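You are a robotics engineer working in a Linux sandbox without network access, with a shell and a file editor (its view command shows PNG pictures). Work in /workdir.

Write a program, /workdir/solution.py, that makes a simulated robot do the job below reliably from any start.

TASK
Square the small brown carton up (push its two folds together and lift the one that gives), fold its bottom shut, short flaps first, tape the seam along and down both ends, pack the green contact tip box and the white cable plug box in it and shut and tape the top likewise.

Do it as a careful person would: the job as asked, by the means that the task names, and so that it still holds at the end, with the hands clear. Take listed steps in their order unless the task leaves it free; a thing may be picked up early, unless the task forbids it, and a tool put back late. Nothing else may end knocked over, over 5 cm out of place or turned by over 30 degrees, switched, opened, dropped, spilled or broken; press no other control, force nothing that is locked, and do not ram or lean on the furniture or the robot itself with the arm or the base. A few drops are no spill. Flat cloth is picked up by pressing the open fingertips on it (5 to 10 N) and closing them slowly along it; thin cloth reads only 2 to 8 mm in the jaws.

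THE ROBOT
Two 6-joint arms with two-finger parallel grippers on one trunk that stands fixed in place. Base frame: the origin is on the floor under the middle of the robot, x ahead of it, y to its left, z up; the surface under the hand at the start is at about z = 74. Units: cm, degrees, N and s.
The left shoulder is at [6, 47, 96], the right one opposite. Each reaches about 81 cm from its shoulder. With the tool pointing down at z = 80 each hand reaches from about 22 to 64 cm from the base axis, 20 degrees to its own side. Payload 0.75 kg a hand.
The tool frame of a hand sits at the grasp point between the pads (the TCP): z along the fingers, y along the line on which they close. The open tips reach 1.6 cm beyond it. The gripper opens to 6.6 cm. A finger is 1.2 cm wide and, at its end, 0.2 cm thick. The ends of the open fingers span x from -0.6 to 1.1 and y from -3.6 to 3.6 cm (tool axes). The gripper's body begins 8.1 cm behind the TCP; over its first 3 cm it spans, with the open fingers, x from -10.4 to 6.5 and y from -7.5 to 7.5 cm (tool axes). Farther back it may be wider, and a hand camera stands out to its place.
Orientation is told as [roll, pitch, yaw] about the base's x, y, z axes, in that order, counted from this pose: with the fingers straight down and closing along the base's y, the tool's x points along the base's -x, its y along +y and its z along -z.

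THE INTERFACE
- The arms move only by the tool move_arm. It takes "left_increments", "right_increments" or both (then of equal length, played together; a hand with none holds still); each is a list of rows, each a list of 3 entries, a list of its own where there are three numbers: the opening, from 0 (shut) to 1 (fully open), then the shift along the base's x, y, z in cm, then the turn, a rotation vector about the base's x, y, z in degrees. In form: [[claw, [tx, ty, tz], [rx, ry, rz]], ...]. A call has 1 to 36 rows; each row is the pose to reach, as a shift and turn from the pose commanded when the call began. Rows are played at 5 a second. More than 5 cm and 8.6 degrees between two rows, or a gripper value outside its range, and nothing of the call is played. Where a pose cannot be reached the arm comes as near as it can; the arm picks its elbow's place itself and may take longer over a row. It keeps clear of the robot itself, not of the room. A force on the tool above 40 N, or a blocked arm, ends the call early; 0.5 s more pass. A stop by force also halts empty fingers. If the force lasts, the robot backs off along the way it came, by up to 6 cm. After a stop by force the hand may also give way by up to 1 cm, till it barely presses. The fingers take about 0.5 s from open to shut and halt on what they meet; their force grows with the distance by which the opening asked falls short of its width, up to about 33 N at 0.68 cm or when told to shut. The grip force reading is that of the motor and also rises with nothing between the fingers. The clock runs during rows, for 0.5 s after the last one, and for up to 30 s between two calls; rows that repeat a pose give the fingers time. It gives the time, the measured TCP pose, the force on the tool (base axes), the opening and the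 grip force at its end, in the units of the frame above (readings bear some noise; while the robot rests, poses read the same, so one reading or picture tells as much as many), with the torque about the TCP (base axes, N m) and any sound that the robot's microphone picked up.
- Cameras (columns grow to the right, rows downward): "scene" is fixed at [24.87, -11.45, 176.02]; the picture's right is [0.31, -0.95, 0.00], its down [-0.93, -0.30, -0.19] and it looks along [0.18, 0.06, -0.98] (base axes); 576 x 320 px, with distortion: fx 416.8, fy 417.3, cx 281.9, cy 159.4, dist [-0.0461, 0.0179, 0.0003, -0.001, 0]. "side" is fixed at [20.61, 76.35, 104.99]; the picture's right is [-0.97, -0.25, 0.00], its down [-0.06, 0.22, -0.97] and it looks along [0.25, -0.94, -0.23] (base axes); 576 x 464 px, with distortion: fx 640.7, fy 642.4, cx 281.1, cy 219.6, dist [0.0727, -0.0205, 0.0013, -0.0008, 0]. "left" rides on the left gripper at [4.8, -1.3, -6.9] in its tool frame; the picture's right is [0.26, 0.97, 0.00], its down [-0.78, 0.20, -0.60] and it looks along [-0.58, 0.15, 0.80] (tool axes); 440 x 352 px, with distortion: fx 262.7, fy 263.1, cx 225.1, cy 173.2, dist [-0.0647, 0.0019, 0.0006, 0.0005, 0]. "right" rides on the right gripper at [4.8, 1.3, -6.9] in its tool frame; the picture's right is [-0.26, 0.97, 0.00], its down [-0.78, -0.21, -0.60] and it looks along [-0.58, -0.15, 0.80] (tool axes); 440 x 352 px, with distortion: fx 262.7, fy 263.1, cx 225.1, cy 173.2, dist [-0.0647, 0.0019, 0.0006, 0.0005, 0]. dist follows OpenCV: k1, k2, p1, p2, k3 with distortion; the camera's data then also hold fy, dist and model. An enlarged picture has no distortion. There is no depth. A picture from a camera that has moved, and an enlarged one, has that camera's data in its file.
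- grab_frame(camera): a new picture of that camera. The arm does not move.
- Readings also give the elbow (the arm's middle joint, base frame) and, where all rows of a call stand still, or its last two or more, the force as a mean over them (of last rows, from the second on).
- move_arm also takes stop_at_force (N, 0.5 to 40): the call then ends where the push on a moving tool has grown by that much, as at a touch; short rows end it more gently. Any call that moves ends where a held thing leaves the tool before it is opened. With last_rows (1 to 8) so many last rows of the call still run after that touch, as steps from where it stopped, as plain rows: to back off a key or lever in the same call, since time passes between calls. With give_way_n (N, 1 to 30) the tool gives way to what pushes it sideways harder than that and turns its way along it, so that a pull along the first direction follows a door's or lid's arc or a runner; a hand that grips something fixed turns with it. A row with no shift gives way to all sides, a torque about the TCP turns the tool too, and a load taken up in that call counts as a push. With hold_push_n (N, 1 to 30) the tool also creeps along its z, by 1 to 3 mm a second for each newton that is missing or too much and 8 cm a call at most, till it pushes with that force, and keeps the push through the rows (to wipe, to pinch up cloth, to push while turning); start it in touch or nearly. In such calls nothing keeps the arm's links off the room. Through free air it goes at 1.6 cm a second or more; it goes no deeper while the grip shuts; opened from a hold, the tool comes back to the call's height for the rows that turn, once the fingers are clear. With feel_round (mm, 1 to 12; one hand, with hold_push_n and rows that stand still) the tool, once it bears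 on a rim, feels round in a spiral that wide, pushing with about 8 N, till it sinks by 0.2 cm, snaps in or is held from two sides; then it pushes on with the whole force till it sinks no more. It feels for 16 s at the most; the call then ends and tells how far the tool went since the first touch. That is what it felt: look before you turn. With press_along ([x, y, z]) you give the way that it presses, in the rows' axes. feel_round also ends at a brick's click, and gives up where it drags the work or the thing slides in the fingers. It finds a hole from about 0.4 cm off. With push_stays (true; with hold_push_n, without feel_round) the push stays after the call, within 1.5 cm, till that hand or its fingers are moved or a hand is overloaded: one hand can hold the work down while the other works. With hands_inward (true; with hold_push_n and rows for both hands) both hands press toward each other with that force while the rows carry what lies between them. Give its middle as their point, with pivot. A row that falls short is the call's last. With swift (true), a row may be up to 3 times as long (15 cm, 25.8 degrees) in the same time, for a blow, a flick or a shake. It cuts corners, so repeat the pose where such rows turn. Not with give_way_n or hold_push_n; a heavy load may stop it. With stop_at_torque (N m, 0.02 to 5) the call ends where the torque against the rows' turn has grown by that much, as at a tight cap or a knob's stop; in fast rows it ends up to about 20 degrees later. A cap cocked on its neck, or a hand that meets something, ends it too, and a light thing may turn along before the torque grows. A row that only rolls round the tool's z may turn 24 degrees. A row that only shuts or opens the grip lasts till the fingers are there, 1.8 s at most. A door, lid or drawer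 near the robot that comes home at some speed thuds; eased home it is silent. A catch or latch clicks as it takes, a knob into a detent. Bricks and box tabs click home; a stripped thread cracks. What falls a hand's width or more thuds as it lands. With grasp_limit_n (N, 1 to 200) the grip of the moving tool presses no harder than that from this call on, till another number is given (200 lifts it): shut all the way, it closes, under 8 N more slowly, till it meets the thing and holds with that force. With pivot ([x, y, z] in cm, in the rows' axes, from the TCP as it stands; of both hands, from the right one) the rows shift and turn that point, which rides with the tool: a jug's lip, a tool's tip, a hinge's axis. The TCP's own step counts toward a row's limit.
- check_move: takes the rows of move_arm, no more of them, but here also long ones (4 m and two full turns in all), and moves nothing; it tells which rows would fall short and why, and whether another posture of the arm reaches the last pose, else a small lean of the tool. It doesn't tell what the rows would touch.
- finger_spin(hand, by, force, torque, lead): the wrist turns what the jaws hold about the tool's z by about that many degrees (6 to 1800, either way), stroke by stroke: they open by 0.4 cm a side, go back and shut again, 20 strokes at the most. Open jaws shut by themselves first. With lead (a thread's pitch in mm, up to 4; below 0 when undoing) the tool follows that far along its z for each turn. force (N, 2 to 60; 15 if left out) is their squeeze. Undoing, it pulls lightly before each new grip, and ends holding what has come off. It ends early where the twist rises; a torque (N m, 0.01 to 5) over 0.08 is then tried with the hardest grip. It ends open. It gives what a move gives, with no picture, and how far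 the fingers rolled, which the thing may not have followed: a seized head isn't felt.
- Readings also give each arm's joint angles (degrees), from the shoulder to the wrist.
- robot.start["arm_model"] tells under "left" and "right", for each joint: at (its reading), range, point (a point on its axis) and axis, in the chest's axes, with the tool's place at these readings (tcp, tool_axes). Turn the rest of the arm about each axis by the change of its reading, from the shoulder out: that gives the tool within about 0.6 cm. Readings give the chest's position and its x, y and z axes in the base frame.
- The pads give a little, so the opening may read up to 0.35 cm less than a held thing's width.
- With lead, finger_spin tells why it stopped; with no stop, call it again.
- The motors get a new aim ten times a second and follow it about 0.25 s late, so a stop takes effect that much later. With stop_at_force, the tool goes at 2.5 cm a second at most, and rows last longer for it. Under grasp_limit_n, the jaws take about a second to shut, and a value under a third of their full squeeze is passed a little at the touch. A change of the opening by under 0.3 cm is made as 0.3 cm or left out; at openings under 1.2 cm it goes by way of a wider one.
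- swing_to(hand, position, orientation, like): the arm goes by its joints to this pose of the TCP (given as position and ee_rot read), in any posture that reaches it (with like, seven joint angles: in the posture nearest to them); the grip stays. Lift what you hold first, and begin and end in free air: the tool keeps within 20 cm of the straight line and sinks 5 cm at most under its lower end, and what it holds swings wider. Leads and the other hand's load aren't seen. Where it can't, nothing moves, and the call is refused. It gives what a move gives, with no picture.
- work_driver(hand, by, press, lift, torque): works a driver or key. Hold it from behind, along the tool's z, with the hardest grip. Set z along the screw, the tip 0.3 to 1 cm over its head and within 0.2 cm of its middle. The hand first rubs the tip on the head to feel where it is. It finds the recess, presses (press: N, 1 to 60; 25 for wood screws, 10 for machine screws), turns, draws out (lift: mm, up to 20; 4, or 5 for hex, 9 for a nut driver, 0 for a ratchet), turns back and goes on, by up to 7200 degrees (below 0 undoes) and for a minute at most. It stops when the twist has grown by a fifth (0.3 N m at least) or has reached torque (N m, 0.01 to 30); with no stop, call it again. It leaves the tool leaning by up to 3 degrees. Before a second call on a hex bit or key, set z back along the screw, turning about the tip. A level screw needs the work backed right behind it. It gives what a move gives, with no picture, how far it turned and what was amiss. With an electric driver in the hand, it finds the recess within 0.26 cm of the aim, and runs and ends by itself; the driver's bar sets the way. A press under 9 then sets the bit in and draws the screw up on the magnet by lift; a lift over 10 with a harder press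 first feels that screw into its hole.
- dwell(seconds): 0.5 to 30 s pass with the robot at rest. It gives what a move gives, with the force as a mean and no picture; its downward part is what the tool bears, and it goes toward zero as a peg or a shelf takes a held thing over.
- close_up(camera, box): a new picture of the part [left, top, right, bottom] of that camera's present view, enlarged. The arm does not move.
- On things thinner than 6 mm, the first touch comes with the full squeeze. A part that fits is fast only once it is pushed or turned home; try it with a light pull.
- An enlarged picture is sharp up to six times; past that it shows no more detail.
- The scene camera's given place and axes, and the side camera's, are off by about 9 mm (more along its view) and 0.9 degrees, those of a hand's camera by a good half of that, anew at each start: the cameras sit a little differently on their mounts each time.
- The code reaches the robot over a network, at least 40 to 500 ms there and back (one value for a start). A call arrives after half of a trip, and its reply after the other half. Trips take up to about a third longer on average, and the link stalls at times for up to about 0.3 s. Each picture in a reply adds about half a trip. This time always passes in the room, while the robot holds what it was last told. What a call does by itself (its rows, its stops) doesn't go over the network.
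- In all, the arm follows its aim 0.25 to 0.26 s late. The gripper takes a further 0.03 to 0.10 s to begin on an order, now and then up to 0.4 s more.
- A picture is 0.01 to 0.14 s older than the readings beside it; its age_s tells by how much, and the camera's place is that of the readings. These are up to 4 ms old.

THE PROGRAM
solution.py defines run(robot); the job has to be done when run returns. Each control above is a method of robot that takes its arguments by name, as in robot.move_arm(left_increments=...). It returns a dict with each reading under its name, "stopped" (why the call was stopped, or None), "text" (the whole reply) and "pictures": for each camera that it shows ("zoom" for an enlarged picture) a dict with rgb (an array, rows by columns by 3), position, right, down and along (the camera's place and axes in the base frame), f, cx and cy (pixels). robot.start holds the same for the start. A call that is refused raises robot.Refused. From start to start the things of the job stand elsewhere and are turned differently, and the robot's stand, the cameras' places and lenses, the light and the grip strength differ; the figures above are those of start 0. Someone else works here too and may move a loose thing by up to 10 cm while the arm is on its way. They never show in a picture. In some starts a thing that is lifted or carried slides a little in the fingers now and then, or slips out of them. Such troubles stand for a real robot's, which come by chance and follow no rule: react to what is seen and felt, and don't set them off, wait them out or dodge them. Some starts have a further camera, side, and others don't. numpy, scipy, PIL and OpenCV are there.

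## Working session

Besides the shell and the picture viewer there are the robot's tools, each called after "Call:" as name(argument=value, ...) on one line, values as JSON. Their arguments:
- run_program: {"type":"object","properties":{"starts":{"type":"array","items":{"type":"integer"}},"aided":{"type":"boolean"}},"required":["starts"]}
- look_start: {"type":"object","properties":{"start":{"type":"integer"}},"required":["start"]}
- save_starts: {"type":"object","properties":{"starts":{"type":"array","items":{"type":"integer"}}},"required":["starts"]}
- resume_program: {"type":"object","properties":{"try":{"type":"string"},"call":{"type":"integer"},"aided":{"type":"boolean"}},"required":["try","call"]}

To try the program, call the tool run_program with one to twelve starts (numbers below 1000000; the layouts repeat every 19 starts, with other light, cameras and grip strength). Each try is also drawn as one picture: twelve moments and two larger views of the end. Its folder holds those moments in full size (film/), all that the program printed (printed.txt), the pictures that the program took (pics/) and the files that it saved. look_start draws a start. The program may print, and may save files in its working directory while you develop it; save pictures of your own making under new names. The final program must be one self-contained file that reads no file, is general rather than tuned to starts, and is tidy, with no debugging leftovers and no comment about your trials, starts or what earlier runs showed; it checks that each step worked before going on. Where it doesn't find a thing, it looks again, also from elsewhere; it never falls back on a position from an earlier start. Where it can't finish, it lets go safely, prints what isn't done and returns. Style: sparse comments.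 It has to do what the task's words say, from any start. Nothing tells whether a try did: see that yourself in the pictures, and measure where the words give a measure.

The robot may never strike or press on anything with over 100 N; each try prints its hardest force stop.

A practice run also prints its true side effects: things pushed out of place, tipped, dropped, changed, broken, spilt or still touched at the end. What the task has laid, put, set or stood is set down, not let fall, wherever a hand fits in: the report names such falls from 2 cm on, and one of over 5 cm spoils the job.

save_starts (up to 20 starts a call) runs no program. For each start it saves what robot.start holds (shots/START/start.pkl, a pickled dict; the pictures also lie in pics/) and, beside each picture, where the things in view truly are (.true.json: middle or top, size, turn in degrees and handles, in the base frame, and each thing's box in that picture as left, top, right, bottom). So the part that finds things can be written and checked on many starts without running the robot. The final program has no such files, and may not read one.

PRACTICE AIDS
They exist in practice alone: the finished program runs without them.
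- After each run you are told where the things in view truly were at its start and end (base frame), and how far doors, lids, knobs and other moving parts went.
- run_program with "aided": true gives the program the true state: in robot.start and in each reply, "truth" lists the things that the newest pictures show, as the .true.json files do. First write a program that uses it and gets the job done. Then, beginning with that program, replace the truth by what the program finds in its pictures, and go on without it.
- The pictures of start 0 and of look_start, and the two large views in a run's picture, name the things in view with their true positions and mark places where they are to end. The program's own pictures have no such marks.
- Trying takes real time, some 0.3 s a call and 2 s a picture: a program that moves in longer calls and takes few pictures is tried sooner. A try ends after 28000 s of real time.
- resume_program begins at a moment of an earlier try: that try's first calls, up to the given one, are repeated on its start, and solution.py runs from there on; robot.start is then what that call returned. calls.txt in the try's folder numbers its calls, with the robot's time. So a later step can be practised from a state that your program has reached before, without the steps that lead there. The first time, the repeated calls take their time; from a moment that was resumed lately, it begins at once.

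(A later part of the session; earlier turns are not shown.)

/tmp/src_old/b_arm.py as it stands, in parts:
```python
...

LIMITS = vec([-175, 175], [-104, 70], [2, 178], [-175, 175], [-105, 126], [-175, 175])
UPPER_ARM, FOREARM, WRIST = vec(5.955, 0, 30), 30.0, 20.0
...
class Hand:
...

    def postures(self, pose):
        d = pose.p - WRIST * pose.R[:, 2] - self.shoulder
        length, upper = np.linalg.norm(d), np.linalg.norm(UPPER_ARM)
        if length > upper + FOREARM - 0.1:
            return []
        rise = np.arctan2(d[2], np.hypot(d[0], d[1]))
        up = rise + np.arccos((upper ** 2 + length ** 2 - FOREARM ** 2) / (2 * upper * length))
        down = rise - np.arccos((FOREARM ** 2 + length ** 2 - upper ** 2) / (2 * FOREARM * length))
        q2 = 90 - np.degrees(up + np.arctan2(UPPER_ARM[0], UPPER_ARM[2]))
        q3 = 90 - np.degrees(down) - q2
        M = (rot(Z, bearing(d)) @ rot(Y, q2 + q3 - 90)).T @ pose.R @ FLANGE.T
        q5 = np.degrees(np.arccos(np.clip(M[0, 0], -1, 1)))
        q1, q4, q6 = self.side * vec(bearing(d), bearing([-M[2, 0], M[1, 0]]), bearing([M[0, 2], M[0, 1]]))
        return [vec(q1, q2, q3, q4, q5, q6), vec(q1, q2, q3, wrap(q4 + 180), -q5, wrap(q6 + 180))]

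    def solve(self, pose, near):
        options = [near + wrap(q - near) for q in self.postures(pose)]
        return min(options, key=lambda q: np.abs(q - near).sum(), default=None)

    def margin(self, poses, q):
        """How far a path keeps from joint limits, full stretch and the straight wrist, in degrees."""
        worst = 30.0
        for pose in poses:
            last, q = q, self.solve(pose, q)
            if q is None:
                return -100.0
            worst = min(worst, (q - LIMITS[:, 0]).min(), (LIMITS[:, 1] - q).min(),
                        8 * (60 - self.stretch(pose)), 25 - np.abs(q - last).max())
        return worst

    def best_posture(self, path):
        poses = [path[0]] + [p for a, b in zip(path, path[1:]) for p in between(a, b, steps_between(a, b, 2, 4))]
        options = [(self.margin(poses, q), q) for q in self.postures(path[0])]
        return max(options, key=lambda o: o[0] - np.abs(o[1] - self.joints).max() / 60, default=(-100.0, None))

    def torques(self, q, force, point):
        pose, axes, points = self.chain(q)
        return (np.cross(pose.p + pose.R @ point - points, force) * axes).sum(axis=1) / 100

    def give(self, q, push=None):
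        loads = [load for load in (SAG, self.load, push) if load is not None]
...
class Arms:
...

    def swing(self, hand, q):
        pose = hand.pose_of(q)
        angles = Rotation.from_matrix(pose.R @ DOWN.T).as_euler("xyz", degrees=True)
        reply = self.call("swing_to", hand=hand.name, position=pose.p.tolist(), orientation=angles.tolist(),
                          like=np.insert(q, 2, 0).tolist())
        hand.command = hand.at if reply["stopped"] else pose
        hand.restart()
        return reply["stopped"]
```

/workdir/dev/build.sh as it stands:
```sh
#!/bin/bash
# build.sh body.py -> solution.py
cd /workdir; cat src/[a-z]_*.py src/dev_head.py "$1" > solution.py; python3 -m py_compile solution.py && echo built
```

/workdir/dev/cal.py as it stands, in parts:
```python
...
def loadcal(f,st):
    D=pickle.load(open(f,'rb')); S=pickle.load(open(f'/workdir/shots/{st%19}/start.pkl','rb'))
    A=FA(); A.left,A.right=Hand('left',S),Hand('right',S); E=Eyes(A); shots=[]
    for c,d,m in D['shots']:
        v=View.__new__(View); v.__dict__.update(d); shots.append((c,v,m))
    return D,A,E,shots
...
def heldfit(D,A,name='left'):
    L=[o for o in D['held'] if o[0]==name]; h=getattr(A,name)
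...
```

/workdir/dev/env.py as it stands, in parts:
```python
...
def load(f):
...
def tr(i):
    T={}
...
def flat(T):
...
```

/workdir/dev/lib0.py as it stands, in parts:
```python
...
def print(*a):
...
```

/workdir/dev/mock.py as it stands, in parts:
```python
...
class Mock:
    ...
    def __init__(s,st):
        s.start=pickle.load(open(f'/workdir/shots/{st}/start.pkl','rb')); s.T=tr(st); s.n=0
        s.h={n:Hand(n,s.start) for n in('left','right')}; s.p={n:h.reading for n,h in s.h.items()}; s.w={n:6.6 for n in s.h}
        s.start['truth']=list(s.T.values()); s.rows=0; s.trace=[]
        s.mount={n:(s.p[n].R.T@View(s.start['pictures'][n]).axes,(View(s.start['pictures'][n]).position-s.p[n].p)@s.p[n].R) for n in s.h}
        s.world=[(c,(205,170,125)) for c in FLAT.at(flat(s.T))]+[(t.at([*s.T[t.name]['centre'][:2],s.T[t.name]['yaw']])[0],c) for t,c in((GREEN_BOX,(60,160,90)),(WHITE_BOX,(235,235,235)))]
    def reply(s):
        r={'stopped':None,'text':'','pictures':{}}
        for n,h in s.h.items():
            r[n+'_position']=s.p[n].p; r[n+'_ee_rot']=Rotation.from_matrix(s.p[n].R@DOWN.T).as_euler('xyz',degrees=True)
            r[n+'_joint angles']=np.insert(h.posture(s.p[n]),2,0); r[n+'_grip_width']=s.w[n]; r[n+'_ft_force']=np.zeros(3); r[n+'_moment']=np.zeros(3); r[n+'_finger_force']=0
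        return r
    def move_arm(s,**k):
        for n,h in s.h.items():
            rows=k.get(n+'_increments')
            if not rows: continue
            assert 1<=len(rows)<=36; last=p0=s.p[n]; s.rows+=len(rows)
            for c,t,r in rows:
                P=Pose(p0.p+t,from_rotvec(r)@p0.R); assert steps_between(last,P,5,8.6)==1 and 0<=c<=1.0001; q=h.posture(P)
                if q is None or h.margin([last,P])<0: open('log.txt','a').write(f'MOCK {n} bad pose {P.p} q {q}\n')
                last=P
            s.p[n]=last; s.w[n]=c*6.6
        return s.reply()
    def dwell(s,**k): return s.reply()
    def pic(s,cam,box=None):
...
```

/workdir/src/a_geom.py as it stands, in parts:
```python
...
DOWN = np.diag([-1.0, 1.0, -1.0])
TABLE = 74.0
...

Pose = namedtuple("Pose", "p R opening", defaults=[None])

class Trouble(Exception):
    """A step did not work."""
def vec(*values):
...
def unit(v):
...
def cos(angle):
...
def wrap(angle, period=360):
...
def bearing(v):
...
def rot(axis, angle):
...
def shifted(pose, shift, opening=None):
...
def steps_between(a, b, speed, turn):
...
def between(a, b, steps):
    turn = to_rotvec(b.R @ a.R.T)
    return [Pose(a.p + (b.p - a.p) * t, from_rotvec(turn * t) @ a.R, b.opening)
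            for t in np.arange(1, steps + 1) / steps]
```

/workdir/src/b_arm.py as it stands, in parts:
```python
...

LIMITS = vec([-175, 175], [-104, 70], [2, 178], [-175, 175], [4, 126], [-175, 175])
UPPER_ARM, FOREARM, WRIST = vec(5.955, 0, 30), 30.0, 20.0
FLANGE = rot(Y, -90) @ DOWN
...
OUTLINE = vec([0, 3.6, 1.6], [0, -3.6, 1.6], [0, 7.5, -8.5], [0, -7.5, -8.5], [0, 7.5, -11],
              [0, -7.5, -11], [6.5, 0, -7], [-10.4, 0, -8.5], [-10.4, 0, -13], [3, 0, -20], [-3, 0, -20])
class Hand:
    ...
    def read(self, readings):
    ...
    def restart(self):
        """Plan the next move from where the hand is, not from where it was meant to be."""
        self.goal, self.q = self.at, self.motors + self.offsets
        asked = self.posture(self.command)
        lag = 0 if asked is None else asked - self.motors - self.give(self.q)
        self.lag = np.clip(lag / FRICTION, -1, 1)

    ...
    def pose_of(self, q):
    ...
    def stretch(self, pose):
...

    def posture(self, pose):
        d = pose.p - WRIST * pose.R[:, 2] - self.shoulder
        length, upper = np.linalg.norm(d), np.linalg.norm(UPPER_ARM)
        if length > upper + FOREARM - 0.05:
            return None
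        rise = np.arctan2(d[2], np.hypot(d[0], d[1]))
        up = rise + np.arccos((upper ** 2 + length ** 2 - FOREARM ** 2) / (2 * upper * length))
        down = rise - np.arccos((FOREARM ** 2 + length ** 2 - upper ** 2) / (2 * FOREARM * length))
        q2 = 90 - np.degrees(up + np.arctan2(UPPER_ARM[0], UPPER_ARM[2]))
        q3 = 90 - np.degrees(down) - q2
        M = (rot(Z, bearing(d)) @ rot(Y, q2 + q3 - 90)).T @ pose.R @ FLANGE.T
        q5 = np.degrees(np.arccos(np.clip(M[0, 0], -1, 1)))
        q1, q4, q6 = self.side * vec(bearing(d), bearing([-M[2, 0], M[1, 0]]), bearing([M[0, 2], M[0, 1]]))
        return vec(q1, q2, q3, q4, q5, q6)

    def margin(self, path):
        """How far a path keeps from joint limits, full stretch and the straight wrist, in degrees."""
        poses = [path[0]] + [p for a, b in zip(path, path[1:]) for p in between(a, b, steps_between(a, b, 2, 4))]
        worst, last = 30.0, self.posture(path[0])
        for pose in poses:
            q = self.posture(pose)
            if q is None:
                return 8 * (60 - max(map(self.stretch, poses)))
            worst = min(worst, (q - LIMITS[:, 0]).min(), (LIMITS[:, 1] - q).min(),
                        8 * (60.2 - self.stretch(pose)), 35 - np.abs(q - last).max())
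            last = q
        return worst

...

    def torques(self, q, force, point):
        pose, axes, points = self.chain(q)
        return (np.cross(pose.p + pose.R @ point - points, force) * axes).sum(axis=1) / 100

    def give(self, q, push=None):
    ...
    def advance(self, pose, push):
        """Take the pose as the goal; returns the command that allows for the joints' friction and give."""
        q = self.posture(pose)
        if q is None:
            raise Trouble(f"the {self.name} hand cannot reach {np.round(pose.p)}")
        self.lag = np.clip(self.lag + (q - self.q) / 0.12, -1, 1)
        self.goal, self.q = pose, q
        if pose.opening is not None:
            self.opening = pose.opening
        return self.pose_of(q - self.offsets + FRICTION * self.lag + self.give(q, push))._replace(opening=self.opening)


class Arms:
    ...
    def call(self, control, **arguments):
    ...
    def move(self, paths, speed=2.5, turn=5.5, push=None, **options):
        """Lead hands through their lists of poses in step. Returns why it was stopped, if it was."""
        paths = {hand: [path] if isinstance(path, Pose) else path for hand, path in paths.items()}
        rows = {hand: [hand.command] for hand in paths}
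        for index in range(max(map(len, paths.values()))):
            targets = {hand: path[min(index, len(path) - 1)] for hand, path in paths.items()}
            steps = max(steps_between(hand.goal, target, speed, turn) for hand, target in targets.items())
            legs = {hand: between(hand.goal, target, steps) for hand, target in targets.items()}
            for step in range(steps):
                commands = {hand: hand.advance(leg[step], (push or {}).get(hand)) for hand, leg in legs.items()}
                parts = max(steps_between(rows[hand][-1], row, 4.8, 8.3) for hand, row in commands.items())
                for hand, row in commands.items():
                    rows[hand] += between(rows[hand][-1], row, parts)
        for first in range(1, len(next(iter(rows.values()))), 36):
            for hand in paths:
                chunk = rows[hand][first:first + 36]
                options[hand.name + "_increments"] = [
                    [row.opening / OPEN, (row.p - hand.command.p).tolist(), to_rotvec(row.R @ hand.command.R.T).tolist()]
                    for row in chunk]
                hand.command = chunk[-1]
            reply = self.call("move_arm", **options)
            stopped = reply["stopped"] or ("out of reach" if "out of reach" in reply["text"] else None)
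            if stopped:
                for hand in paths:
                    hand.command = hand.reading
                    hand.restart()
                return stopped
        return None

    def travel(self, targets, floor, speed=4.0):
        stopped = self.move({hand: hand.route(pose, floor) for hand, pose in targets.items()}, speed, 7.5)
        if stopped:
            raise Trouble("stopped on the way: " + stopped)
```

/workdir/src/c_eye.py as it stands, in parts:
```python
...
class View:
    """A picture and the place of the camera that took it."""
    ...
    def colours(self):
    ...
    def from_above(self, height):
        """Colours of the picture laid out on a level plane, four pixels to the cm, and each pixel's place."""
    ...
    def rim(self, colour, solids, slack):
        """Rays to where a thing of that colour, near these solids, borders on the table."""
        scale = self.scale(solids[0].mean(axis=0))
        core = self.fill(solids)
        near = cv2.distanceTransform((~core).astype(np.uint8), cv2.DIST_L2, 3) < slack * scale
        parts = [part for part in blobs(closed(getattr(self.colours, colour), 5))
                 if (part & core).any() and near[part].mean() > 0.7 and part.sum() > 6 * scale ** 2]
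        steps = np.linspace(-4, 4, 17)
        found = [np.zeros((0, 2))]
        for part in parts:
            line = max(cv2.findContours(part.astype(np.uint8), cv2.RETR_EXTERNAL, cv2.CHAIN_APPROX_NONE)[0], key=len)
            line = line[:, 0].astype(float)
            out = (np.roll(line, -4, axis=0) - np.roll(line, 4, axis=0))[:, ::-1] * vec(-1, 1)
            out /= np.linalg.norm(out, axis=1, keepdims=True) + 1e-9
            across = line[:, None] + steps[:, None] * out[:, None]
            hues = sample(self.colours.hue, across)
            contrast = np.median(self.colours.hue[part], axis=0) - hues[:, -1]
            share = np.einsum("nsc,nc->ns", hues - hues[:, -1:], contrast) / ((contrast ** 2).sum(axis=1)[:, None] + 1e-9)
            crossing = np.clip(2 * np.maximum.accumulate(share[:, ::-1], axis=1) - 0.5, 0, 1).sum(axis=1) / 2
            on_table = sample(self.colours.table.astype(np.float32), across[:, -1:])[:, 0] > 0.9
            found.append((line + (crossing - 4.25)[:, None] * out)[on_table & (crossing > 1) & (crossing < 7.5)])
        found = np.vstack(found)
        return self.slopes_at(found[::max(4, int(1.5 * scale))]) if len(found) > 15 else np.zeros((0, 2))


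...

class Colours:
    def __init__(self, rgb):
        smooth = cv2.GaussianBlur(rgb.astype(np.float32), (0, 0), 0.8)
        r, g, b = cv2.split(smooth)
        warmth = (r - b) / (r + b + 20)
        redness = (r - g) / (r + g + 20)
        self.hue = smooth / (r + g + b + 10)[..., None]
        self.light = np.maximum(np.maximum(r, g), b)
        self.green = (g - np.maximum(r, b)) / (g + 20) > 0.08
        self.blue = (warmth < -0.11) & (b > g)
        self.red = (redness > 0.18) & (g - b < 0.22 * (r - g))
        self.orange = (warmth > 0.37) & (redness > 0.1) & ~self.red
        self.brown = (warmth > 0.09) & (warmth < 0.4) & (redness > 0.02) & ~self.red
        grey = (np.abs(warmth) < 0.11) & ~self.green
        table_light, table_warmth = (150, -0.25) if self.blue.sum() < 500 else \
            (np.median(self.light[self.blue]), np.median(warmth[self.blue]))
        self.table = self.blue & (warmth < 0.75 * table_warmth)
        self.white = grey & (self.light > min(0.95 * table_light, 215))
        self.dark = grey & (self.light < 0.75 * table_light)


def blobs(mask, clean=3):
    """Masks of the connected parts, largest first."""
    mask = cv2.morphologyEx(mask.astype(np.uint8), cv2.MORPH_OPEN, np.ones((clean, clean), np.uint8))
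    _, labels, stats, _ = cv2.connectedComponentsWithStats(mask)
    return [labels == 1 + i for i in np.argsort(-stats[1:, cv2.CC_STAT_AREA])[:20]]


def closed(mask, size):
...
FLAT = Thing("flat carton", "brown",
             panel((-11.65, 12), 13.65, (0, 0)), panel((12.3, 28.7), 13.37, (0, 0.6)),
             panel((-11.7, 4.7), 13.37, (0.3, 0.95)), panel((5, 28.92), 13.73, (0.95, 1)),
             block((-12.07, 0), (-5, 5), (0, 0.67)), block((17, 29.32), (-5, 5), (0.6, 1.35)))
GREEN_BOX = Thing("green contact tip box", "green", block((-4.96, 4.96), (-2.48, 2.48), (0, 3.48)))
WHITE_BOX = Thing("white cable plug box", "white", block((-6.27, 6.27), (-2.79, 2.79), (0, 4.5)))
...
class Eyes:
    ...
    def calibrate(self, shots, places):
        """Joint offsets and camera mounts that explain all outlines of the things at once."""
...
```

```bash
cd /workdir; python3 - <<'E'
s=open('/workdir/src/c_eye.py').read()
a=s.index('class Colours'); b=s.index('def blobs')
s=s[:a]+'''class Colours:
    """Masks of the colours, with the light balanced on the blue table top."""

    def __init__(self, rgb):
        smooth = cv2.GaussianBlur(rgb.astype(np.float32), (0, 0), 0.8)
        r, g, b = cv2.split(smooth)
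        table = smooth[(b > 1.35 * r + 8) & (b > 1.1 * g) & (b < 1.6 * g)]
        if len(table) > 1000:
            smooth *= np.float32([89, 120, 156]) / np.median(table, axis=0)
            r, g, b = cv2.split(smooth)
        warmth = (r - b) / (r + b + 20)
        redness = (r - g) / (r + g + 20)
        self.hue = smooth / (r + g + b + 10)[..., None]
        self.light = np.maximum(np.maximum(r, g), b)
        self.green = (g - np.maximum(r, b)) / (g + 20) > 0.08
        self.blue = (warmth < -0.13) & (b > g) & (b > 55)
        self.red = (redness > 0.18) & (g - b < 0.22 * (r - g))
        self.orange = (warmth > 0.37) & (redness > 0.1) & ~self.red
        self.brown = (warmth > 0.13) & (warmth < 0.4) & (redness > 0.03) & (r > 70) & ~self.red
        self.white = (np.abs(warmth) < 0.1) & (self.light > 150) & ~self.green


'''+s[b:]
s=s.replace('''blobs(closed(getattr(self.colours, colour), 5))
                 if (part & core).any() and near[part].mean() > 0.7 and part.sum() > 6 * scale ** 2]''','''blobs(closed(getattr(self.colours, colour) & near, 5))
                 if (part & core).sum() > 0.1 * part.sum() > 0.6 * scale ** 2]''').replace("self.colours.table.astype","self.colours.blue.astype")
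open('/workdir/src/c_eye.py','w').write(s)
E
cat > /tmp/a.py <<'E'
exec(open('/workdir/dev/cal.py').read())
import time
for st in (11,0):
    D,A,E,shots=loadcal(f'runs/042_start{st}/cal.pkl',st); print('held',heldfit(D,A)[0][3:]); shots=shots[1:-1]
    places=dict(zip((FLAT,GREEN_BOX,WHITE_BOX),D['places'])); t0=time.time()
    x,m=E.calibrate(shots,places); print(time.time()-t0,len(m),np.median(np.abs(m)),np.median(m),(np.abs(m)<2).mean()); print(x[:30].reshape(5,6))
    T=tr(st); P=np.r_[flat(T),[*T[GREEN_BOX.name]['centre'][:2],T[GREEN_BOX.name]['yaw']],[*T[WHITE_BOX.name]['centre'][:2],T[WHITE_BOX.name]['yaw']]]
    print(wrap(x[30:]-P,180))
    B=np.array([(t['centre']-A.left.pose_of(m+A.left.offsets).p)@A.left.pose_of(m+A.left.offsets).R for _,m,t in D['held']]); print('box in tool',B.mean(0),B.std(0))
E
python3 /tmp/a.py
```

```text
held [ 0.08  0.06 -0.14 -1.05  0.44]
3.486767530441284 987 0.33044014798186055 -0.0033326414387731605 0.9766970618034447
[[ 0.47 -0.1   0.32 -1.26  0.71  2.35]
 [ 1.49  0.31 -0.47 -3.01  1.15 -0.33]
 [-0.15 -0.14 -0.06  0.02  0.07 -0.46]
 [-0.46 -0.43  0.04  0.46 -0.26 -0.32]
 [ 0.19 -0.76  0.41  0.37 -0.04  0.33]]
[-0.39  0.14 -0.41 -0.33  0.17  0.38 -0.32  0.12  0.31]
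box in tool [-0.53 -0.03  1.67] [0.24 0.34 0.12]
held [-0.64 -0.16  0.41  2.7  -0.72]
3.4483437538146973 990 0.3714539196240324 -0.004014738972144896 0.990909090909091
[[-0.65 -0.26  0.1   2.9  -1.24  0.13]
 [-1.1   0.06 -0.19  1.3   1.68  1.32]
 [-0.25 -0.31  0.02  0.18 -0.29 -0.15]
 [ 0.02  0.25  0.02 -0.52 -0.06  0.44]
 [ 0.35  0.19 -0.56 -0.02  0.17  0.14]]
[ 0.15 -0.35 -0.26  0.23 -0.34 -0.63  0.32 -0.43 -0.73]
box in tool [-0.14  0.08  1.17] [0.27 0.31 0.11]
```

```bash
cd /workdir
cat dev/mk.sh; for r in 004 013 017 019 020; do echo "#### $r"; awk '/^def run/{p=1} p' runs/${r}_start0/solution.py | cut -c1-260; done; grep -n "def flapgrip" -A8 runs/020_start0/solution.py | cut -c1-240
```

```text
#!/bin/bash
# mk.sh [run tag] < body
cd /workdir
{ cat dev/lib0.py; [ -f dev/lib1.py ] && cat dev/lib1.py
if [ -n "$1" ]; then python3 - $1 $2 <<'P'
import sys,glob,json
d=glob.glob(f'runs/{sys.argv[1]}*')[0]
l=[x for x in open(d+'/log.txt') if x.startswith('MARK '+sys.argv[2]+' ')][-1].split(' ',3)
print('CMD =',l[3]); print('N0 =',l[2]); sys.stderr.write(f'resume {d} call {l[2]}\n')
st=d.split('start')[-1].split('_')[0]
cams={c:json.load(open(f'shots/{int(st)}/pics/000_{c}.json')) for c in ('scene','side')}
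print('CAMS =',cams)
P
else echo "CMD=None; N0=0; CAMS=None"; fi
cat /dev/fd/3; } 3<&0 > solution.py; python3 -c "import ast;ast.parse(open('solution.py').read())"
#### 004
def run(robot):
    b=Bot(robot)
    C=V(46.1,-7.1,74); a=hd(-89.5)
    FL=C-12*a; FR=C+29*a
    RL=aim(-90,20); RR=aim(90,20)
    b.go(left=(FL-2.5*a+Z*12,RL,1),right=(FR+2.5*a+Z*12,RR,1)); b.show()
    b.grab('side')
    b.go(left=(FL-2.5*a+Z*3,),right=(FR+2.5*a+Z*3,)); b.show()
    for z in (2,1.5,1,0.5,0):
        b.go(left=(FL-2.5*a+Z*z,),right=(FR+2.5*a+Z*z,)); b.show(z)
    b.go(left=(FL-2.5*a+Z*1.3,),right=(FR+2.5*a+Z*1.3,)); b.show()
    b.zoom_at('side',FL,20)
    for d in (1.5,1,0.5,0,-0.5):
        b.go(left=(FL-d*a+Z*1.3,),right=(FR+d*a+Z*1.3,)); b.show(d)
    b.mark('pressed')
    b.grab('side'); tell(b)
    H=C+12*a
    for ths in ([4,8,12,16,20],[25,30,35,40,45],[55,65,75,85,90]):
        b.go(right=[(H+a*(17*np.cos(np.radians(t))-0.5)+Z*(1.0+17*np.sin(np.radians(t))*(1-t/250)),) for t in ths],v=1); b.show(ths[-1])
        b.grab('side'); tell(b)
#### 013
def run(robot):
    b=Bot(robot)
    a=hd(-86); C=V(47.4,-6.7,74); FL=C-12*a; H=C+12*a; FR=C+29*a
    op=3.6
    def cup(p,lean):
        R=aim(94,lean,90); low=R[:,1]*np.sign(-R[2,1])
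        return (p-low*op/2-R[:,2]*0.8,R,op/6.61)
    b.go(left=(FL+X*0.5-1.5*a+Z*0.5,aim(-90,48),0.3),right=cup(FR+a*2+Z*8,35))
    b.go(right=cup(FR+a*1.5+Z*0.2,35))
    b.go(right=cup(FR-a*1.0+Z*0.6,35),v=1); b.show()
    b.grab('side'); tell(b)
    def fold(t,d=1.5): 
        t=np.radians(t); F=H+17*(a*np.cos(t)+Z*np.sin(t))
        return F+unit(FL-F)*d+Z*1.0
    b.go(right=[cup(fold(t),35) for t in (5,10,15,20,25,35,45)],v=1); b.show()
    b.grab('side'); tell(b)
    for t in (60,75,90):
        b.go(right=cup(fold(t,0.5)-Z*1.5,40),v=1); b.show(t)
        b.grab('side'); tell(b)
    b.mark('90')
    b.go(right=cup(fold(100,0.5)-Z*1.5,40),v=1); b.show(100)
    b.grab('side'); tell(b)
    b.go(right=[cup(fold(t,-1),40) for t in (80,60,50)],v=1); b.show(t)
    b.go(right=cup(fold(50,-5),40))
    b.grab('side'); tell(b)
#### 017
def run(robot):
    b=Bot(robot)
    a=hd(-87); u=hd(3); C=V(47.4,-6.5,74); FL=C-12*a; H=C+12*a
    b.go(left=[(V(33,20,92),),(V(33,35,100),)])
    p0=b.cmd['right'][0]
    def arc(t): t=np.radians(t); return 17*(a*np.cos(t)+Z*np.sin(t))
    for t in (110,125,140,150):
        b.go(right=(p0+arc(t)-arc(93)+Z*1.0,),v=0.8); b.show(t,'right')
        b.grab('side'); tell(b)
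    b.mark('over')
    for t in (130,110,90):
        b.go(right=(p0+arc(t)-arc(93)+Z*4.0+a*1,),v=0.8); b.show(t,'right')
        b.grab('side'); tell(b)
    b.go(right=(b.pos('right')+V(0,-8,4),),v=0.5); b.grab('side'); tell(b,'rel2')
#### 019
def run(robot):
    b=Bot(robot)
    c0=V(47.7,-5,82.85); M0=rot(Z,2); c1=V(41,-10,93)
    b.go(right=(b.pos('right')+V(-4,-6,8),))
    p,R,g=flapgrip(c0,M0,back=6)
    W=[flapgrip(c0,M0)]+[flapgrip(c0+(c1-c0)*V(t/90,t/90,min(1,t/30)),rot(Z,2-t*92/90)@rot(Y,t)) for t in range(10,91,10)]
    k=branches('right',[(p+V(0,-10,10),R),(p,R)]+W)[0][2]
    swing(b,'right',p+V(0,-10,10),R,k)
    b.go(right=(p,R,1)); b.show('pre','right'); b.grab('side'); tell(b)
    b.go(right=flapgrip(c0,M0,g=1),v=1.5); b.show('in','right')
    b.go(right=flapgrip(c0,M0,g=0),n=3); b.show('shut','right'); b.grab('side'); tell(b)
    for i in range(3):
        b.go(right=W[1+3*i:4+3*i]); b.show('rot','right'); b.grab('side'); tell(b)
    b.go(right=flapgrip(V(41,-10,87),rot(Z,-90)@rot(Y,90)),v=0.8); b.show('down','right'); b.grab('side'); tell(b)
    b.go(right=(None,None,0.6),n=3)
    b.go(right=(b.cmd['right'][0]+Z*7,)); b.grab('side'); tell(b)
    b.grab('scene'); tell(b)
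    b.mark('up')
#### 020
def run(robot):
    b=Bot(robot)
    c0=V(47.7,-5,82.85); M0=rot(Z,2); c1=V(41,-4,92)
    b.go(right=(b.pos('right')+V(-4,-6,8),))
    p,R,g=flapgrip(c0,M0,back=6)
    W=[flapgrip(c0,M0)]+[flapgrip(c0+(c1-c0)*V(t/90,t/90,min(1,t/30)),rot(Z,2-t*2/90)@rot(Y,t)) for t in range(10,91,10)]
    k=branches('right',[(p+V(0,-10,10),R),(p,R)]+W)[0][2]
    swing(b,'right',p+V(0,-10,10),R,k)
    b.go(right=[(p,R,1),flapgrip(c0,M0,g=1)],v=1.5)
    b.go(right=flapgrip(c0,M0,g=0),n=3)
    b.go(right=W[1:])
    b.go(right=flapgrip(V(41,-4,87.3),rot(Y,90)),v=0.8); b.show('down','right')
    b.go(right=(None,None,0.6),n=3)
    b.go(right=[(b.cmd['right'][0]+V(0,-3,6),),(V(42,-28,105),)])
    b.grab('scene'); tell(b); T=b.T
    for n in T:
        if 'W' in n or n[-1]=='B': print(n,T[n]['centre'],T[n].get('pivot'),T[n].get('axis'))
    b.mark('up')
    s={'left':-1,'right':1}
    c=V(*T['inside']['top']); a=hd(T['c']['yaw']); c[2]=92.6
    def tip(h,d,z,lean):
        R=aim(T['c']['yaw']+(180 if h=='right' else 0),lean); return (c+s[h]*a*(11.9-d)+Z*z-1.6*R[:,2],R,0)
    path=[(-6,12,40),(-3,5.5,40),(3.5,4.2,40),(4.7,0.5,40),(4.2,-2.5,35),(3.2,-4.5,33)]
    for h in HANDS:
        ps=[tip(h,*x) for x in path]; r=branches(h,ps); print([x[:3] for x in r]); swing(b,h,*ps[0][:2],r[0][2])
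    for x in path[1:]:
        b.go(left=tip('left',*x),right=tip('right',*x),v=1.0); b.show(x); b.grab('scene'); tell(b)
    b.grab('side')
    b.go(left=tip('left',-3,6,40),right=tip('right',-3,6,40),v=1.5); b.grab('scene'); tell(b); b.grab('side')
    b.mark('short')
189:def flapgrip(c,M,psi=30,r=7.2,g=0,back=0,s=1,dy=0):
190-    "carton centre c, M = turn from lying pose (tube along +x, bottom at -x)"
191-    R=frame(V(np.cos(np.radians(psi)),s*np.sin(np.radians(psi)),0),x=-s*Y)
192-    return (c+M@(V(-5-r,dy,8.7)-R[:,2]*back),M@R,g)
193-CMD = {"left": [[33.0, 35.0, 100.0], [[-0.241845, 0.707107, 0.664463], [0.241845, 0.707107, -0.664463], [-0.939693, -0.0, -0.34202]], 0], "right": [[47.2961, -3.8462, 81.5733], [[-0.998245, -0.05301, -0.026416], [-0.057558, 0.763135, 0.
194-
195-N0 = 68
196-CAMS = {'scene': {'position': [24.87, -11.45, 176.02], 'right': [0.3061, -0.952, 0.0], 'down': [-0.9344, -0.3004, -0.1912], 'along': [0.182, 0.0585, -0.9815], 'f': 416.8, 'cx': 281.9, 'cy': 159.4, 'fy': 417.3, 'dist': [-0.0461, 0.0179, 
197-NOCMD=True; N0=76
```

```bash
cd /workdir; for r in 022 027 034 037; do echo "#### $r"; awk '/^def run/{p=1} p' runs/${r}_start0/solution.py | grep -v "^CMD\|^CAMS\|^N0\|^$" | cut -c1-300; done; grep -n "^def frame" -A5 dev/lib*.py | cut -c1-200; python3 dev/mont.py m1.png 3 0.8 $(ls runs/013_start0/pics/*side.png | tail -7 | head -5) $(ls runs/017_start0/pics/*side.png | tail -5 | head -1)
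```

```text
#### 022
def run(robot):
    b=Bot(robot)
    b.go(left=(b.pos('left')+V(0,5,5),),right=(b.pos('right')+V(0,-2,10),))
    b.grab('scene'); tell(b); c,y=cstate(b); a=hd(y); u=hd(y+90); print(c,y)
    Hn=c+8.55*u
    def A(phi,g,back=0,dz=0):
        M=rot(a,phi); R=aim(y,75)
        return (Hn+M@(-9.3*a+Z*6-R[:,2]*back)+Z*dz,M@R,g)
    print(A(30,0)[0]-A(0,0)[0])
    def Bp(s,z):
        R=rot(u,10)@aim(y+90+180,0); return (c-3.5*u+s*a+Z*z-1.6*R[:,2],R,0)
    print(Bp(0,0)[1][:,2])
    ps=[A(0,1,7),A(0,1),A(20,0),A(45,0)]; r=branches('left',ps); print([x[:3] for x in r]); swing(b,'left',*ps[0][:2],r[0][2])
    ps=[Bp(0,12),Bp(-5.5,4),Bp(-5.5,-1),Bp(5.5,-1)]; r=branches('right',ps); print([x[:3] for x in r]); swing(b,'right',*ps[0][:2],r[0][2])
    b.go(left=[A(0,0.7,7),A(0,0.7)]); b.go(left=A(0,0),n=3); b.show('pinch','left'); b.grab('side'); tell(b)
    b.go(left=A(25,0,dz=-1),w=4); b.show('twist','left'); b.grab('side'); tell(b)
    b.mark('twist')
    b.go(right=[Bp(-5.5,5),Bp(-5.5,-1.7)],v=1.5); b.show('X'); b.grab('side'); tell(b)
    b.go(right=[Bp(-5.5,5),Bp(5.5,5)],v=1.5); b.grab('side'); tell(b)
    b.go(right=[Bp(5.5,-1.7)],v=1.5); b.show('Y'); b.grab('side'); tell(b)
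    b.go(left=A(40,0,dz=-1),w=4); b.show('twist','left'); b.grab('side'); tell(b)
    b.go(right=[Bp(5.5,12)],v=1.5); b.grab('scene'); tell(b)
    b.mark('ratchet')
#### 027
def run(robot):
    b=Bot(robot)
    c=V(39.6,-5.2,92.65); y=-95
    def A(c,y,side,phi,g,back=0,dz=0,lean=75):
        a=hd(y); u=hd(y+90); M=rot(a,phi*side); R=aim(y,lean)
        return (c+side*8.55*u+M@(-9.3*a+Z*6-R[:,2]*back)+Z*dz,M@R,g)
    b.go(right=(b.pos('right')+V(-3,-8,2),))
    b.go(left=[A(c,y,1,55,0,dz=-.5),A(c,y,1,78,0)],w=4); b.show('twist','left'); b.grab('scene'); tell(b)
    b.go(left=A(c,y,1,40,0),w=4); b.go(left=A(c,y,1,40,0.3),n=2); b.go(left=[A(c,y,1,40,0.3,7),(V(38,22,104),aim(-60,50),1)]); b.grab('scene'); tell(b)
    c,y=cstate(b); c[2]=87.6
    def Q(c,yaw,g,up=0): 
        R=aim(yaw,0); return (c+hd(yaw-90)*8.7+Z*(12.2+up),R,g)
    c1=V(42,-9,90.5); y1=-50
    W=[Q(c,y,0.6,6),Q(c,y,0.6)]; W2=[Q(c+Z*3,y,0)]+[Q(c+Z*3+(c1-c-Z*3)*t,y+(y1-y)*t,0) for t in np.linspace(.1,1,10)]
    sw(b,'right',W+W2)
    b.go(right=W); b.go(right=(None,None,0),n=3); b.go(right=W2)
    b.go(right=Q(V(42,-9,87.6),y1,0),v=0.8); b.go(right=(None,None,0.6),n=3)
    b.go(right=[(b.cmd['right'][0]+V(0,0,6),),(V(34,-32,106),)])
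    b.grab('scene'); tell(b); c,y=cstate(b); print(c,y)
    b.mark('yawed')
    ps=[A(c,y,-1,0,.7,7),A(c,y,-1,0,.7)]+[A(c,y,-1,t,0) for t in (20,40,60,78,60,40)]
    sw(b,'left',ps); b.go(left=ps[:2]); b.go(left=(None,None,0),n=3)
    b.go(left=ps[2:6],w=4); b.show('twist','left'); b.grab('scene'); tell(b)
    b.go(left=ps[6:],w=4); b.go(left=(None,None,0.3),n=2); b.go(left=A(c,y,-1,40,.3,7)); b.go(left=(b.cmd['left'][0]+V(0,5,6),))
    b.grab('scene'); tell(b); c,y=cstate(b); print(c,y)
    b.mark('creased')
    f=hd(y); l=hd(y+90)
    def Rh(t,up=0,r=6.5):
        R=aim(y+90,45); t=np.radians(t); return (c+5*f-l*(8.5-r*np.sin(t))+Z*(r*np.cos(t)+up+0.3)-1.6*R[:,2],R,0)
    def Lh(t,up=0,r=6.2,s=-3):
        R=aim(y,45); t=np.radians(t); T1=c+s*f+l*(8.5-r*np.sin(t))+Z*(r*np.cos(t)+up+0.3)
        return (T1-3.45*l-1.6*R[:,2],R,1)
    tr=[(0,6),(0,0),(30,0),(50,0),(70,0),(85,0),(90,-1),(90,-1),(90,-1)]
    tl=[(10,8),(10,2),(25,0),(30,0),(40,0),(55,0),(70,0,5.8),(85,0,5.3),(90,-2.5,5.1)]
    sw(b,'left',[Lh(*t) for t in tl]); sw(b,'right',[Rh(*t) for t in tr])
    for i in (0,3,6):
        b.go(left=[Lh(*t) for t in tl[i:i+3]],right=[Rh(*t) for t in tr[i:i+3]],v=1); b.show('fold'); b.grab('scene'); tell(b); b.grab('side')
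    b.go(right=[Rh(90,3),Rh(0,5)]); b.show('off'); b.grab('scene'); tell(b); b.grab('side')
    b.mark('shut')
#### 034
def run(robot):
    b=Bot(robot)
    c=V(43.6,-6.1,92.9); s=hd(130); w=np.cross(Z,s); y=-49; l=-w; F=np.column_stack([s,w,Z])
    d=V(0,0.5,0); dr=V(0,0,0)
    def G(a,z,ph):
        p,R,g=gun(V(0,0,0),s,ph); M=Rot.from_rotvec(np.radians(F@dr)).as_matrix()
        return (c+F@(V(a,0,z)+d)+M@p,M@R,0)
    def step(a,z,ph,tag=''):
        q0=joints(b.r,'right'); b.go(right=G(a,z,ph),v=0.5,w=2); b.zoom_at('scene',c,40); return gshow(b,(a,z,ph),c,s,q0)
    for a,z,ph in ((-4,2.2,-15),(-2,2.2,-20),(0,2.6,-20),(2,3.0,-20),(4,3.4,-20),(6,2.6,-20),(8,2.2,-20),(9,2.5,-35),(10,2.5,-50),(11,2,-55),(13,2,-55)):
        P,M=step(a,z,ph); dr[0]-=0.6*np.degrees(M[2,2]); dr[2]-=0.6*np.degrees(-M[0,2]); d[1]-=0.6*P[1]
    print(d,dr)
    b.mark('edge')
#### 037
def run(robot):
    b=Bot(robot)
    c=V(43.6,-6.1,92.9); s=hd(130); w=np.cross(Z,s); y=-49; l=-w; F=np.column_stack([s,w,Z])
    b.grab('scene'); P,M=gpose(b); Rh=b.ori('right'); rel=(Rh.T@(P-b.pos('right')),Rh.T@M)
    def G(a,z,ph):
        Gm=rot(w,-ph)@np.column_stack([-Z,-s,w]); R=Gm@rel[1].T
        return (c+F@V(a,0,z)-R@rel[0],R,0)
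    def step(a,z,ph,fs=0,fz=0):
        q0=joints(b.r,'right'); t=G(a,z,ph); mv(b,right=t,v=0.5,w=2,load=GUNW,push=s*fs+Z*fz,at=ROLLER); b.zoom_at('side',c+s*12-Z*2,30)
        return gshow(b,f"{(a,z,ph,fs,fz)} e{F.T@(b.pos('right')-t[0])}",c,s,q0)
    for x in ((12,1.4,-56,0,-4),(14.2,0.5,-56),(14.2,-1.5,-56),(13.5,-1.5,-56,-4.5),(13.5,-3.5,-56,-4.5),(13.5,-5.5,-56,-4.5)): step(*x)
    b.mark('down')
    for x in ((13.6,-5,-48),(13.8,-5,-40),(14.5,-5,-32),(15,-5,-24),(16,-5,-16),(17,-5,-8),(19,-5,0),(22,-5,0)): step(*x)
dev/lib0.py:12:def frame(z, x=None, y=None):
dev/lib0.py-13-    z = unit(z)
dev/lib0.py-14-    if x is not None:
dev/lib0.py-15-        x = unit(np.asarray(x, float) - z * np.dot(x, z)); y = np.cross(z, x)
dev/lib0.py-16-    else:
dev/lib0.py-17-        y = unit(np.asarray(y, float) - z * np.dot(y, z)); x = np.cross(y, z)
```

View /workdir/m1.png

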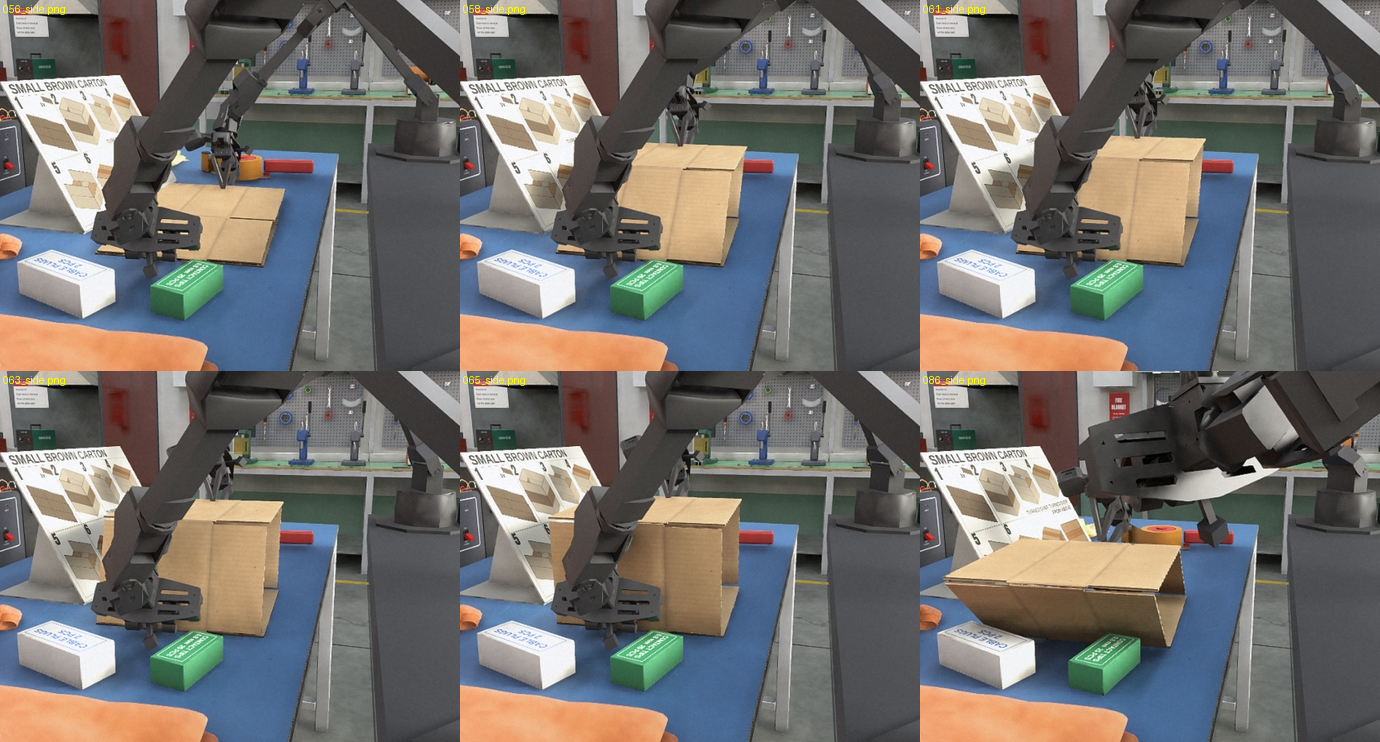

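```bash
cd /workdir
python3 - <<'E'
s=open('/workdir/src/b_arm.py').read()
s=s.replace("[4, 126]","[-105, 126]")
a=s.index("    def posture(self"); b=s.index("    def torques(")
s=s[:a]+'''    def postures(self, pose):
        """The joints for a pose, with the wrist bent one way and the other."""
        d = pose.p - WRIST * pose.R[:, 2] - self.shoulder
        length, upper = np.linalg.norm(d), np.linalg.norm(UPPER_ARM)
        if length > upper + FOREARM - 0.05:
            return []
        rise = np.arctan2(d[2], np.hypot(d[0], d[1]))
        up = rise + np.arccos((upper ** 2 + length ** 2 - FOREARM ** 2) / (2 * upper * length))
        down = rise - np.arccos((FOREARM ** 2 + length ** 2 - upper ** 2) / (2 * FOREARM * length))
        q2 = 90 - np.degrees(up + np.arctan2(UPPER_ARM[0], UPPER_ARM[2]))
        q3 = 90 - np.degrees(down) - q2
        M = (rot(Z, bearing(d)) @ rot(Y, q2 + q3 - 90)).T @ pose.R @ FLANGE.T
        q5 = np.degrees(np.arccos(np.clip(M[0, 0], -1, 1)))
        q1, q4, q6 = self.side * vec(bearing(d), bearing([-M[2, 0], M[1, 0]]), bearing([M[0, 2], M[0, 1]]))
        return [vec(q1, q2, q3, q4, q5, q6), vec(q1, q2, q3, wrap(q4 + 180), -q5, wrap(q6 + 180))]

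    def solve(self, pose, near):
        options = [near + wrap(q - near) for q in self.postures(pose)]
        return min(options, key=lambda q: np.abs(q - near).sum(), default=None)

    def plan(self, path):
        """The posture to begin a path in, and how far it then keeps from limits and the straight wrist."""
        poses = [path[0]] + [p for a, b in zip(path, path[1:]) for p in between(a, b, steps_between(a, b, 3, 6))]
        reach = 8 * (60.3 - max(map(self.stretch, poses)))
        if reach < 0:
            return reach, None
        options = []
        for first in self.postures(path[0]):
            worst, q = min(reach, 25), first
            for pose in poses:
                q = self.solve(pose, q)
                worst = min(worst, (q - LIMITS[:, 0]).min(), (LIMITS[:, 1] - q).min(), 1.5 * (abs(q[4]) - 6))
            options.append((worst - np.abs(first - self.q).max() / 60, first))
        return max(options, key=lambda option: option[0])

    def lowest(self, pose):
        return pose.p[2] + (OUTLINE @ pose.R[2]).min()

    def raised(self, pose, floor):
        """The pose lifted clear of a height, and drawn in if that overstretches the arm."""
        pose = shifted(pose, max(floor - self.lowest(pose), 0) * Z)
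        while self.stretch(pose) > 60.2:
            pose = shifted(pose, unit((self.shoulder - pose.p + WRIST * pose.R[:, 2]) * vec(1, 1, 0)) / 2)
        return pose

    def route(self, pose, q, floor):
        """Up to the floor, over by the joints, and down to the pose."""
        up = self.raised(self.goal, floor)
        first, last = self.solve(up, self.q), self.solve(self.raised(pose, floor), q)
        over = np.linspace(first, last, int(np.abs((last - first) * vec(1, 1, 1, 0.8, 0.8, 0.6)).max() / 3.5) + 2)
        for joints in over[1:-1]:
            while self.lowest(self.pose_of(joints)) < floor - 1:
                joints[1] -= 0.5
        return [up] + [self.pose_of(joints)._replace(opening=pose.opening, q=joints) for joints in over[1:]] + [pose]

'''+s[b:]
s=s.replace("asked = self.posture(self.command)","asked = self.solve(self.command, self.motors)")
s=s.replace("        q = self.posture(pose)\n        if q is None:\n            raise","        q = self.solve(pose, self.q) if pose.q is None else pose.q\n        if q is None:\n            raise")
s=s.replace("self.goal, self.q = pose, q","self.goal, self.q = Pose(pose.p, pose.R), q")
s=s.replace('''            legs = {hand: between(hand.goal, target, steps) for hand, target in targets.items()}
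''','''            legs = {hand: between(hand.goal, target, steps) for hand, target in targets.items()}
''')
a=s.index("    def travel(")
s=s[:a]+'''    def swing(self, hand, q):
        """Go by the robot's own joint move, after which the commanded pose is known exactly."""
        pose = hand.pose_of(q - hand.offsets + hand.give(q))
        angles = Rotation.from_matrix(pose.R @ DOWN.T).as_euler("xyz", degrees=True)
        reply = self.call("swing_to", hand=hand.name, position=pose.p.tolist(), orientation=angles.tolist(),
                          like=np.insert(q - hand.offsets, 2, 0).tolist())
        hand.command = hand.reading if reply["stopped"] else pose
        hand.restart()

    def travel(self, paths, floor, speed=4.0):
        """Bring hands to the beginning of their paths, in postures that suit all of the path."""
        routes = {}
        for hand, path in paths.items():
            path = [path] if isinstance(path, Pose) else path
            margin, q = hand.plan(path)
            if q is None:
                raise Trouble(f"the {hand.name} hand cannot reach {np.round(path[0].p)}")
            routes[hand] = hand.route(path[0], q, floor)
        stopped = self.move(routes, speed, 7.5)
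        if stopped:
            raise Trouble("stopped on the way: " + stopped)


'''
open('/workdir/src/b_arm.py','w').write(s)
s=open('/workdir/src/a_geom.py').read()
s=s.replace('Pose = namedtuple("Pose", "p R opening", defaults=[None])','Pose = namedtuple("Pose", "p R opening q", defaults=[None, None])')
s=s.replace('''for t in np.arange(1, steps + 1) / steps]''','''for t in np.arange(1, steps) / steps] + [b]''')
open('/workdir/src/a_geom.py','w').write(s)
s=open('/workdir/dev/mock.py').read()
s=s.replace("s.w={n:6.6 for n in s.h}","s.w={n:6.6 for n in s.h}; s.q={n:h.motors for n,h in s.h.items()}")
s=s.replace("np.insert(h.posture(s.p[n]),2,0)","np.insert(s.q[n],2,0)")
s=s.replace("q=h.posture(P)\n                if q is None or h.margin([last,P])<0:","q=h.solve(P,s.q[n]); s.q[n]=s.q[n] if q is None else q\n                if q is None or (q<LIMITS[:,0]).any() or (q>LIMITS[:,1]).any():")
s=s.replace("    def dwell(","""    def swing_to(s,hand,position,orientation,like):
        s.p[hand]=Pose(vec(*position),Rotation.from_euler('xyz',orientation,degrees=True).as_matrix()@DOWN); s.q[hand]=s.h[hand].solve(s.p[hand],np.delete(like,2)); return s.reply()
    def dwell(""")
open('/workdir/dev/mock.py','w').write(s)
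E
cat > /tmp/edges.py <<'E'
exec(open('/workdir/dev/env.py').read())
ims=[]
for i in range(19):
    v=View(load(f'shots/{i}/pics/000_scene.png')); C,P=v.from_above(TABLE); b=blobs(C.blue,5); b=np.any([m for m in b if m.sum()>1500],0)
    col=b.any(0); first=P[b.argmax(0),0,0][col]; T=tr(i)
    sh=[x['centre'] for n,x in T.items() if 'folded' in n]; lf=T.get('carton leaflet',{})
    o=closed(C.orange,5); yy=P[o&(P[...,1]>-10)&(P[...,0]<np.percentile(first,15)+28)][:,1]
    print(i,'edge',np.percentile(first,15),'flat',flat(T).round(),'shirt edge',np.percentile(yy,1) if len(yy) else None,sh[:1],lf.get('centre'),lf.get('yaw'),lf.get('size'),T.get('red tape gun',{}).get('centre'))
E
python3 /tmp/edges.py
```

```text
0 edge 26.75 flat [ 46.  -7. -90.] shirt edge 32.0 [[51.6, 45.8, 74.9]] None None None None
1 edge 38.0 flat [ 48.  -9. -72.] shirt edge 31.75 [[61.6, 45.8, 74.9]] None None None None
2 edge 25.25 flat [ 46. -27. -94.] shirt edge 25.75 [[51.6, 40.8, 74.9]] None None None [47.9, -60.8, 76.9]
3 edge 35.8875 flat [ 54. -17. -91.] shirt edge 28.75 [[61.6, 40.8, 74.9]] None None None None
4 edge 25.0 flat [  42.  -27. -103.] shirt edge 22.0 [[51.6, 35.8, 74.9]] None None None None
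5 edge 32.5 flat [ 51. -16. -90.] shirt edge 35.75 [] None None None None
6 edge 26.75 flat [  53.  -16. -105.] shirt edge 27.0 [[51.6, 40.8, 74.9]] None None None None
7 edge 26.0 flat [ 43. -13. -75.] shirt edge 37.5025 [[51.6, 50.8, 74.9]] None None None [53.2, -48.1, 76.9]
8 edge 28.0 flat [ 49. -17. -89.] shirt edge 35.25 [] [78.9, -17.9, 87.3] -104.0 [42.0, 19.3, 26.5] [46.5, -58.0, 76.9]
9 edge 33.25 flat [ 48. -13. -78.] shirt edge 34.5 [[56.6, 45.8, 74.9]] None None None None
10 edge 26.5 flat [  50.  -15. -103.] shirt edge 27.25 [[51.6, 40.8, 74.9]] None None None None
11 edge 18.0 flat [ 36.  -7. -84.] shirt edge 32.5 [] [71.0, -21.0, 87.3] -90.0 [42.0, 19.3, 26.5] None
12 edge 27.0 flat [ 40. -21. -73.] shirt edge 24.02 [[51.0, 36.6, 76.9]] None None None None
13 edge 25.5 flat [ 50. -30. -82.] shirt edge 19.25 [[51.6, 30.8, 74.9]] None None None [48.5, -68.5, 76.9]
14 edge 33.75 flat [ 50. -19. -81.] shirt edge 27.75 [[56.6, 40.8, 74.9]] None None None [51.3, -61.6, 76.9]
15 edge 26.25 flat [ 46. -26. -90.] shirt edge 25.25 [[51.0, 36.6, 76.9]] [76.0, -31.0, 87.3] -90.0 [42.0, 19.3, 26.5] None
16 edge 20.25 flat [ 34. -23. -85.] shirt edge 22.5 [[46.6, 35.8, 74.9]] None None None None
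17 edge 31.0 flat [ 50. -22. -84.] shirt edge 29.0 [] None None None [52.0, -57.3, 76.9]
18 edge 27.5 flat [ 46. -23. -98.] shirt edge 30.0 [[51.6, 40.8, 74.9]] None None None None
```

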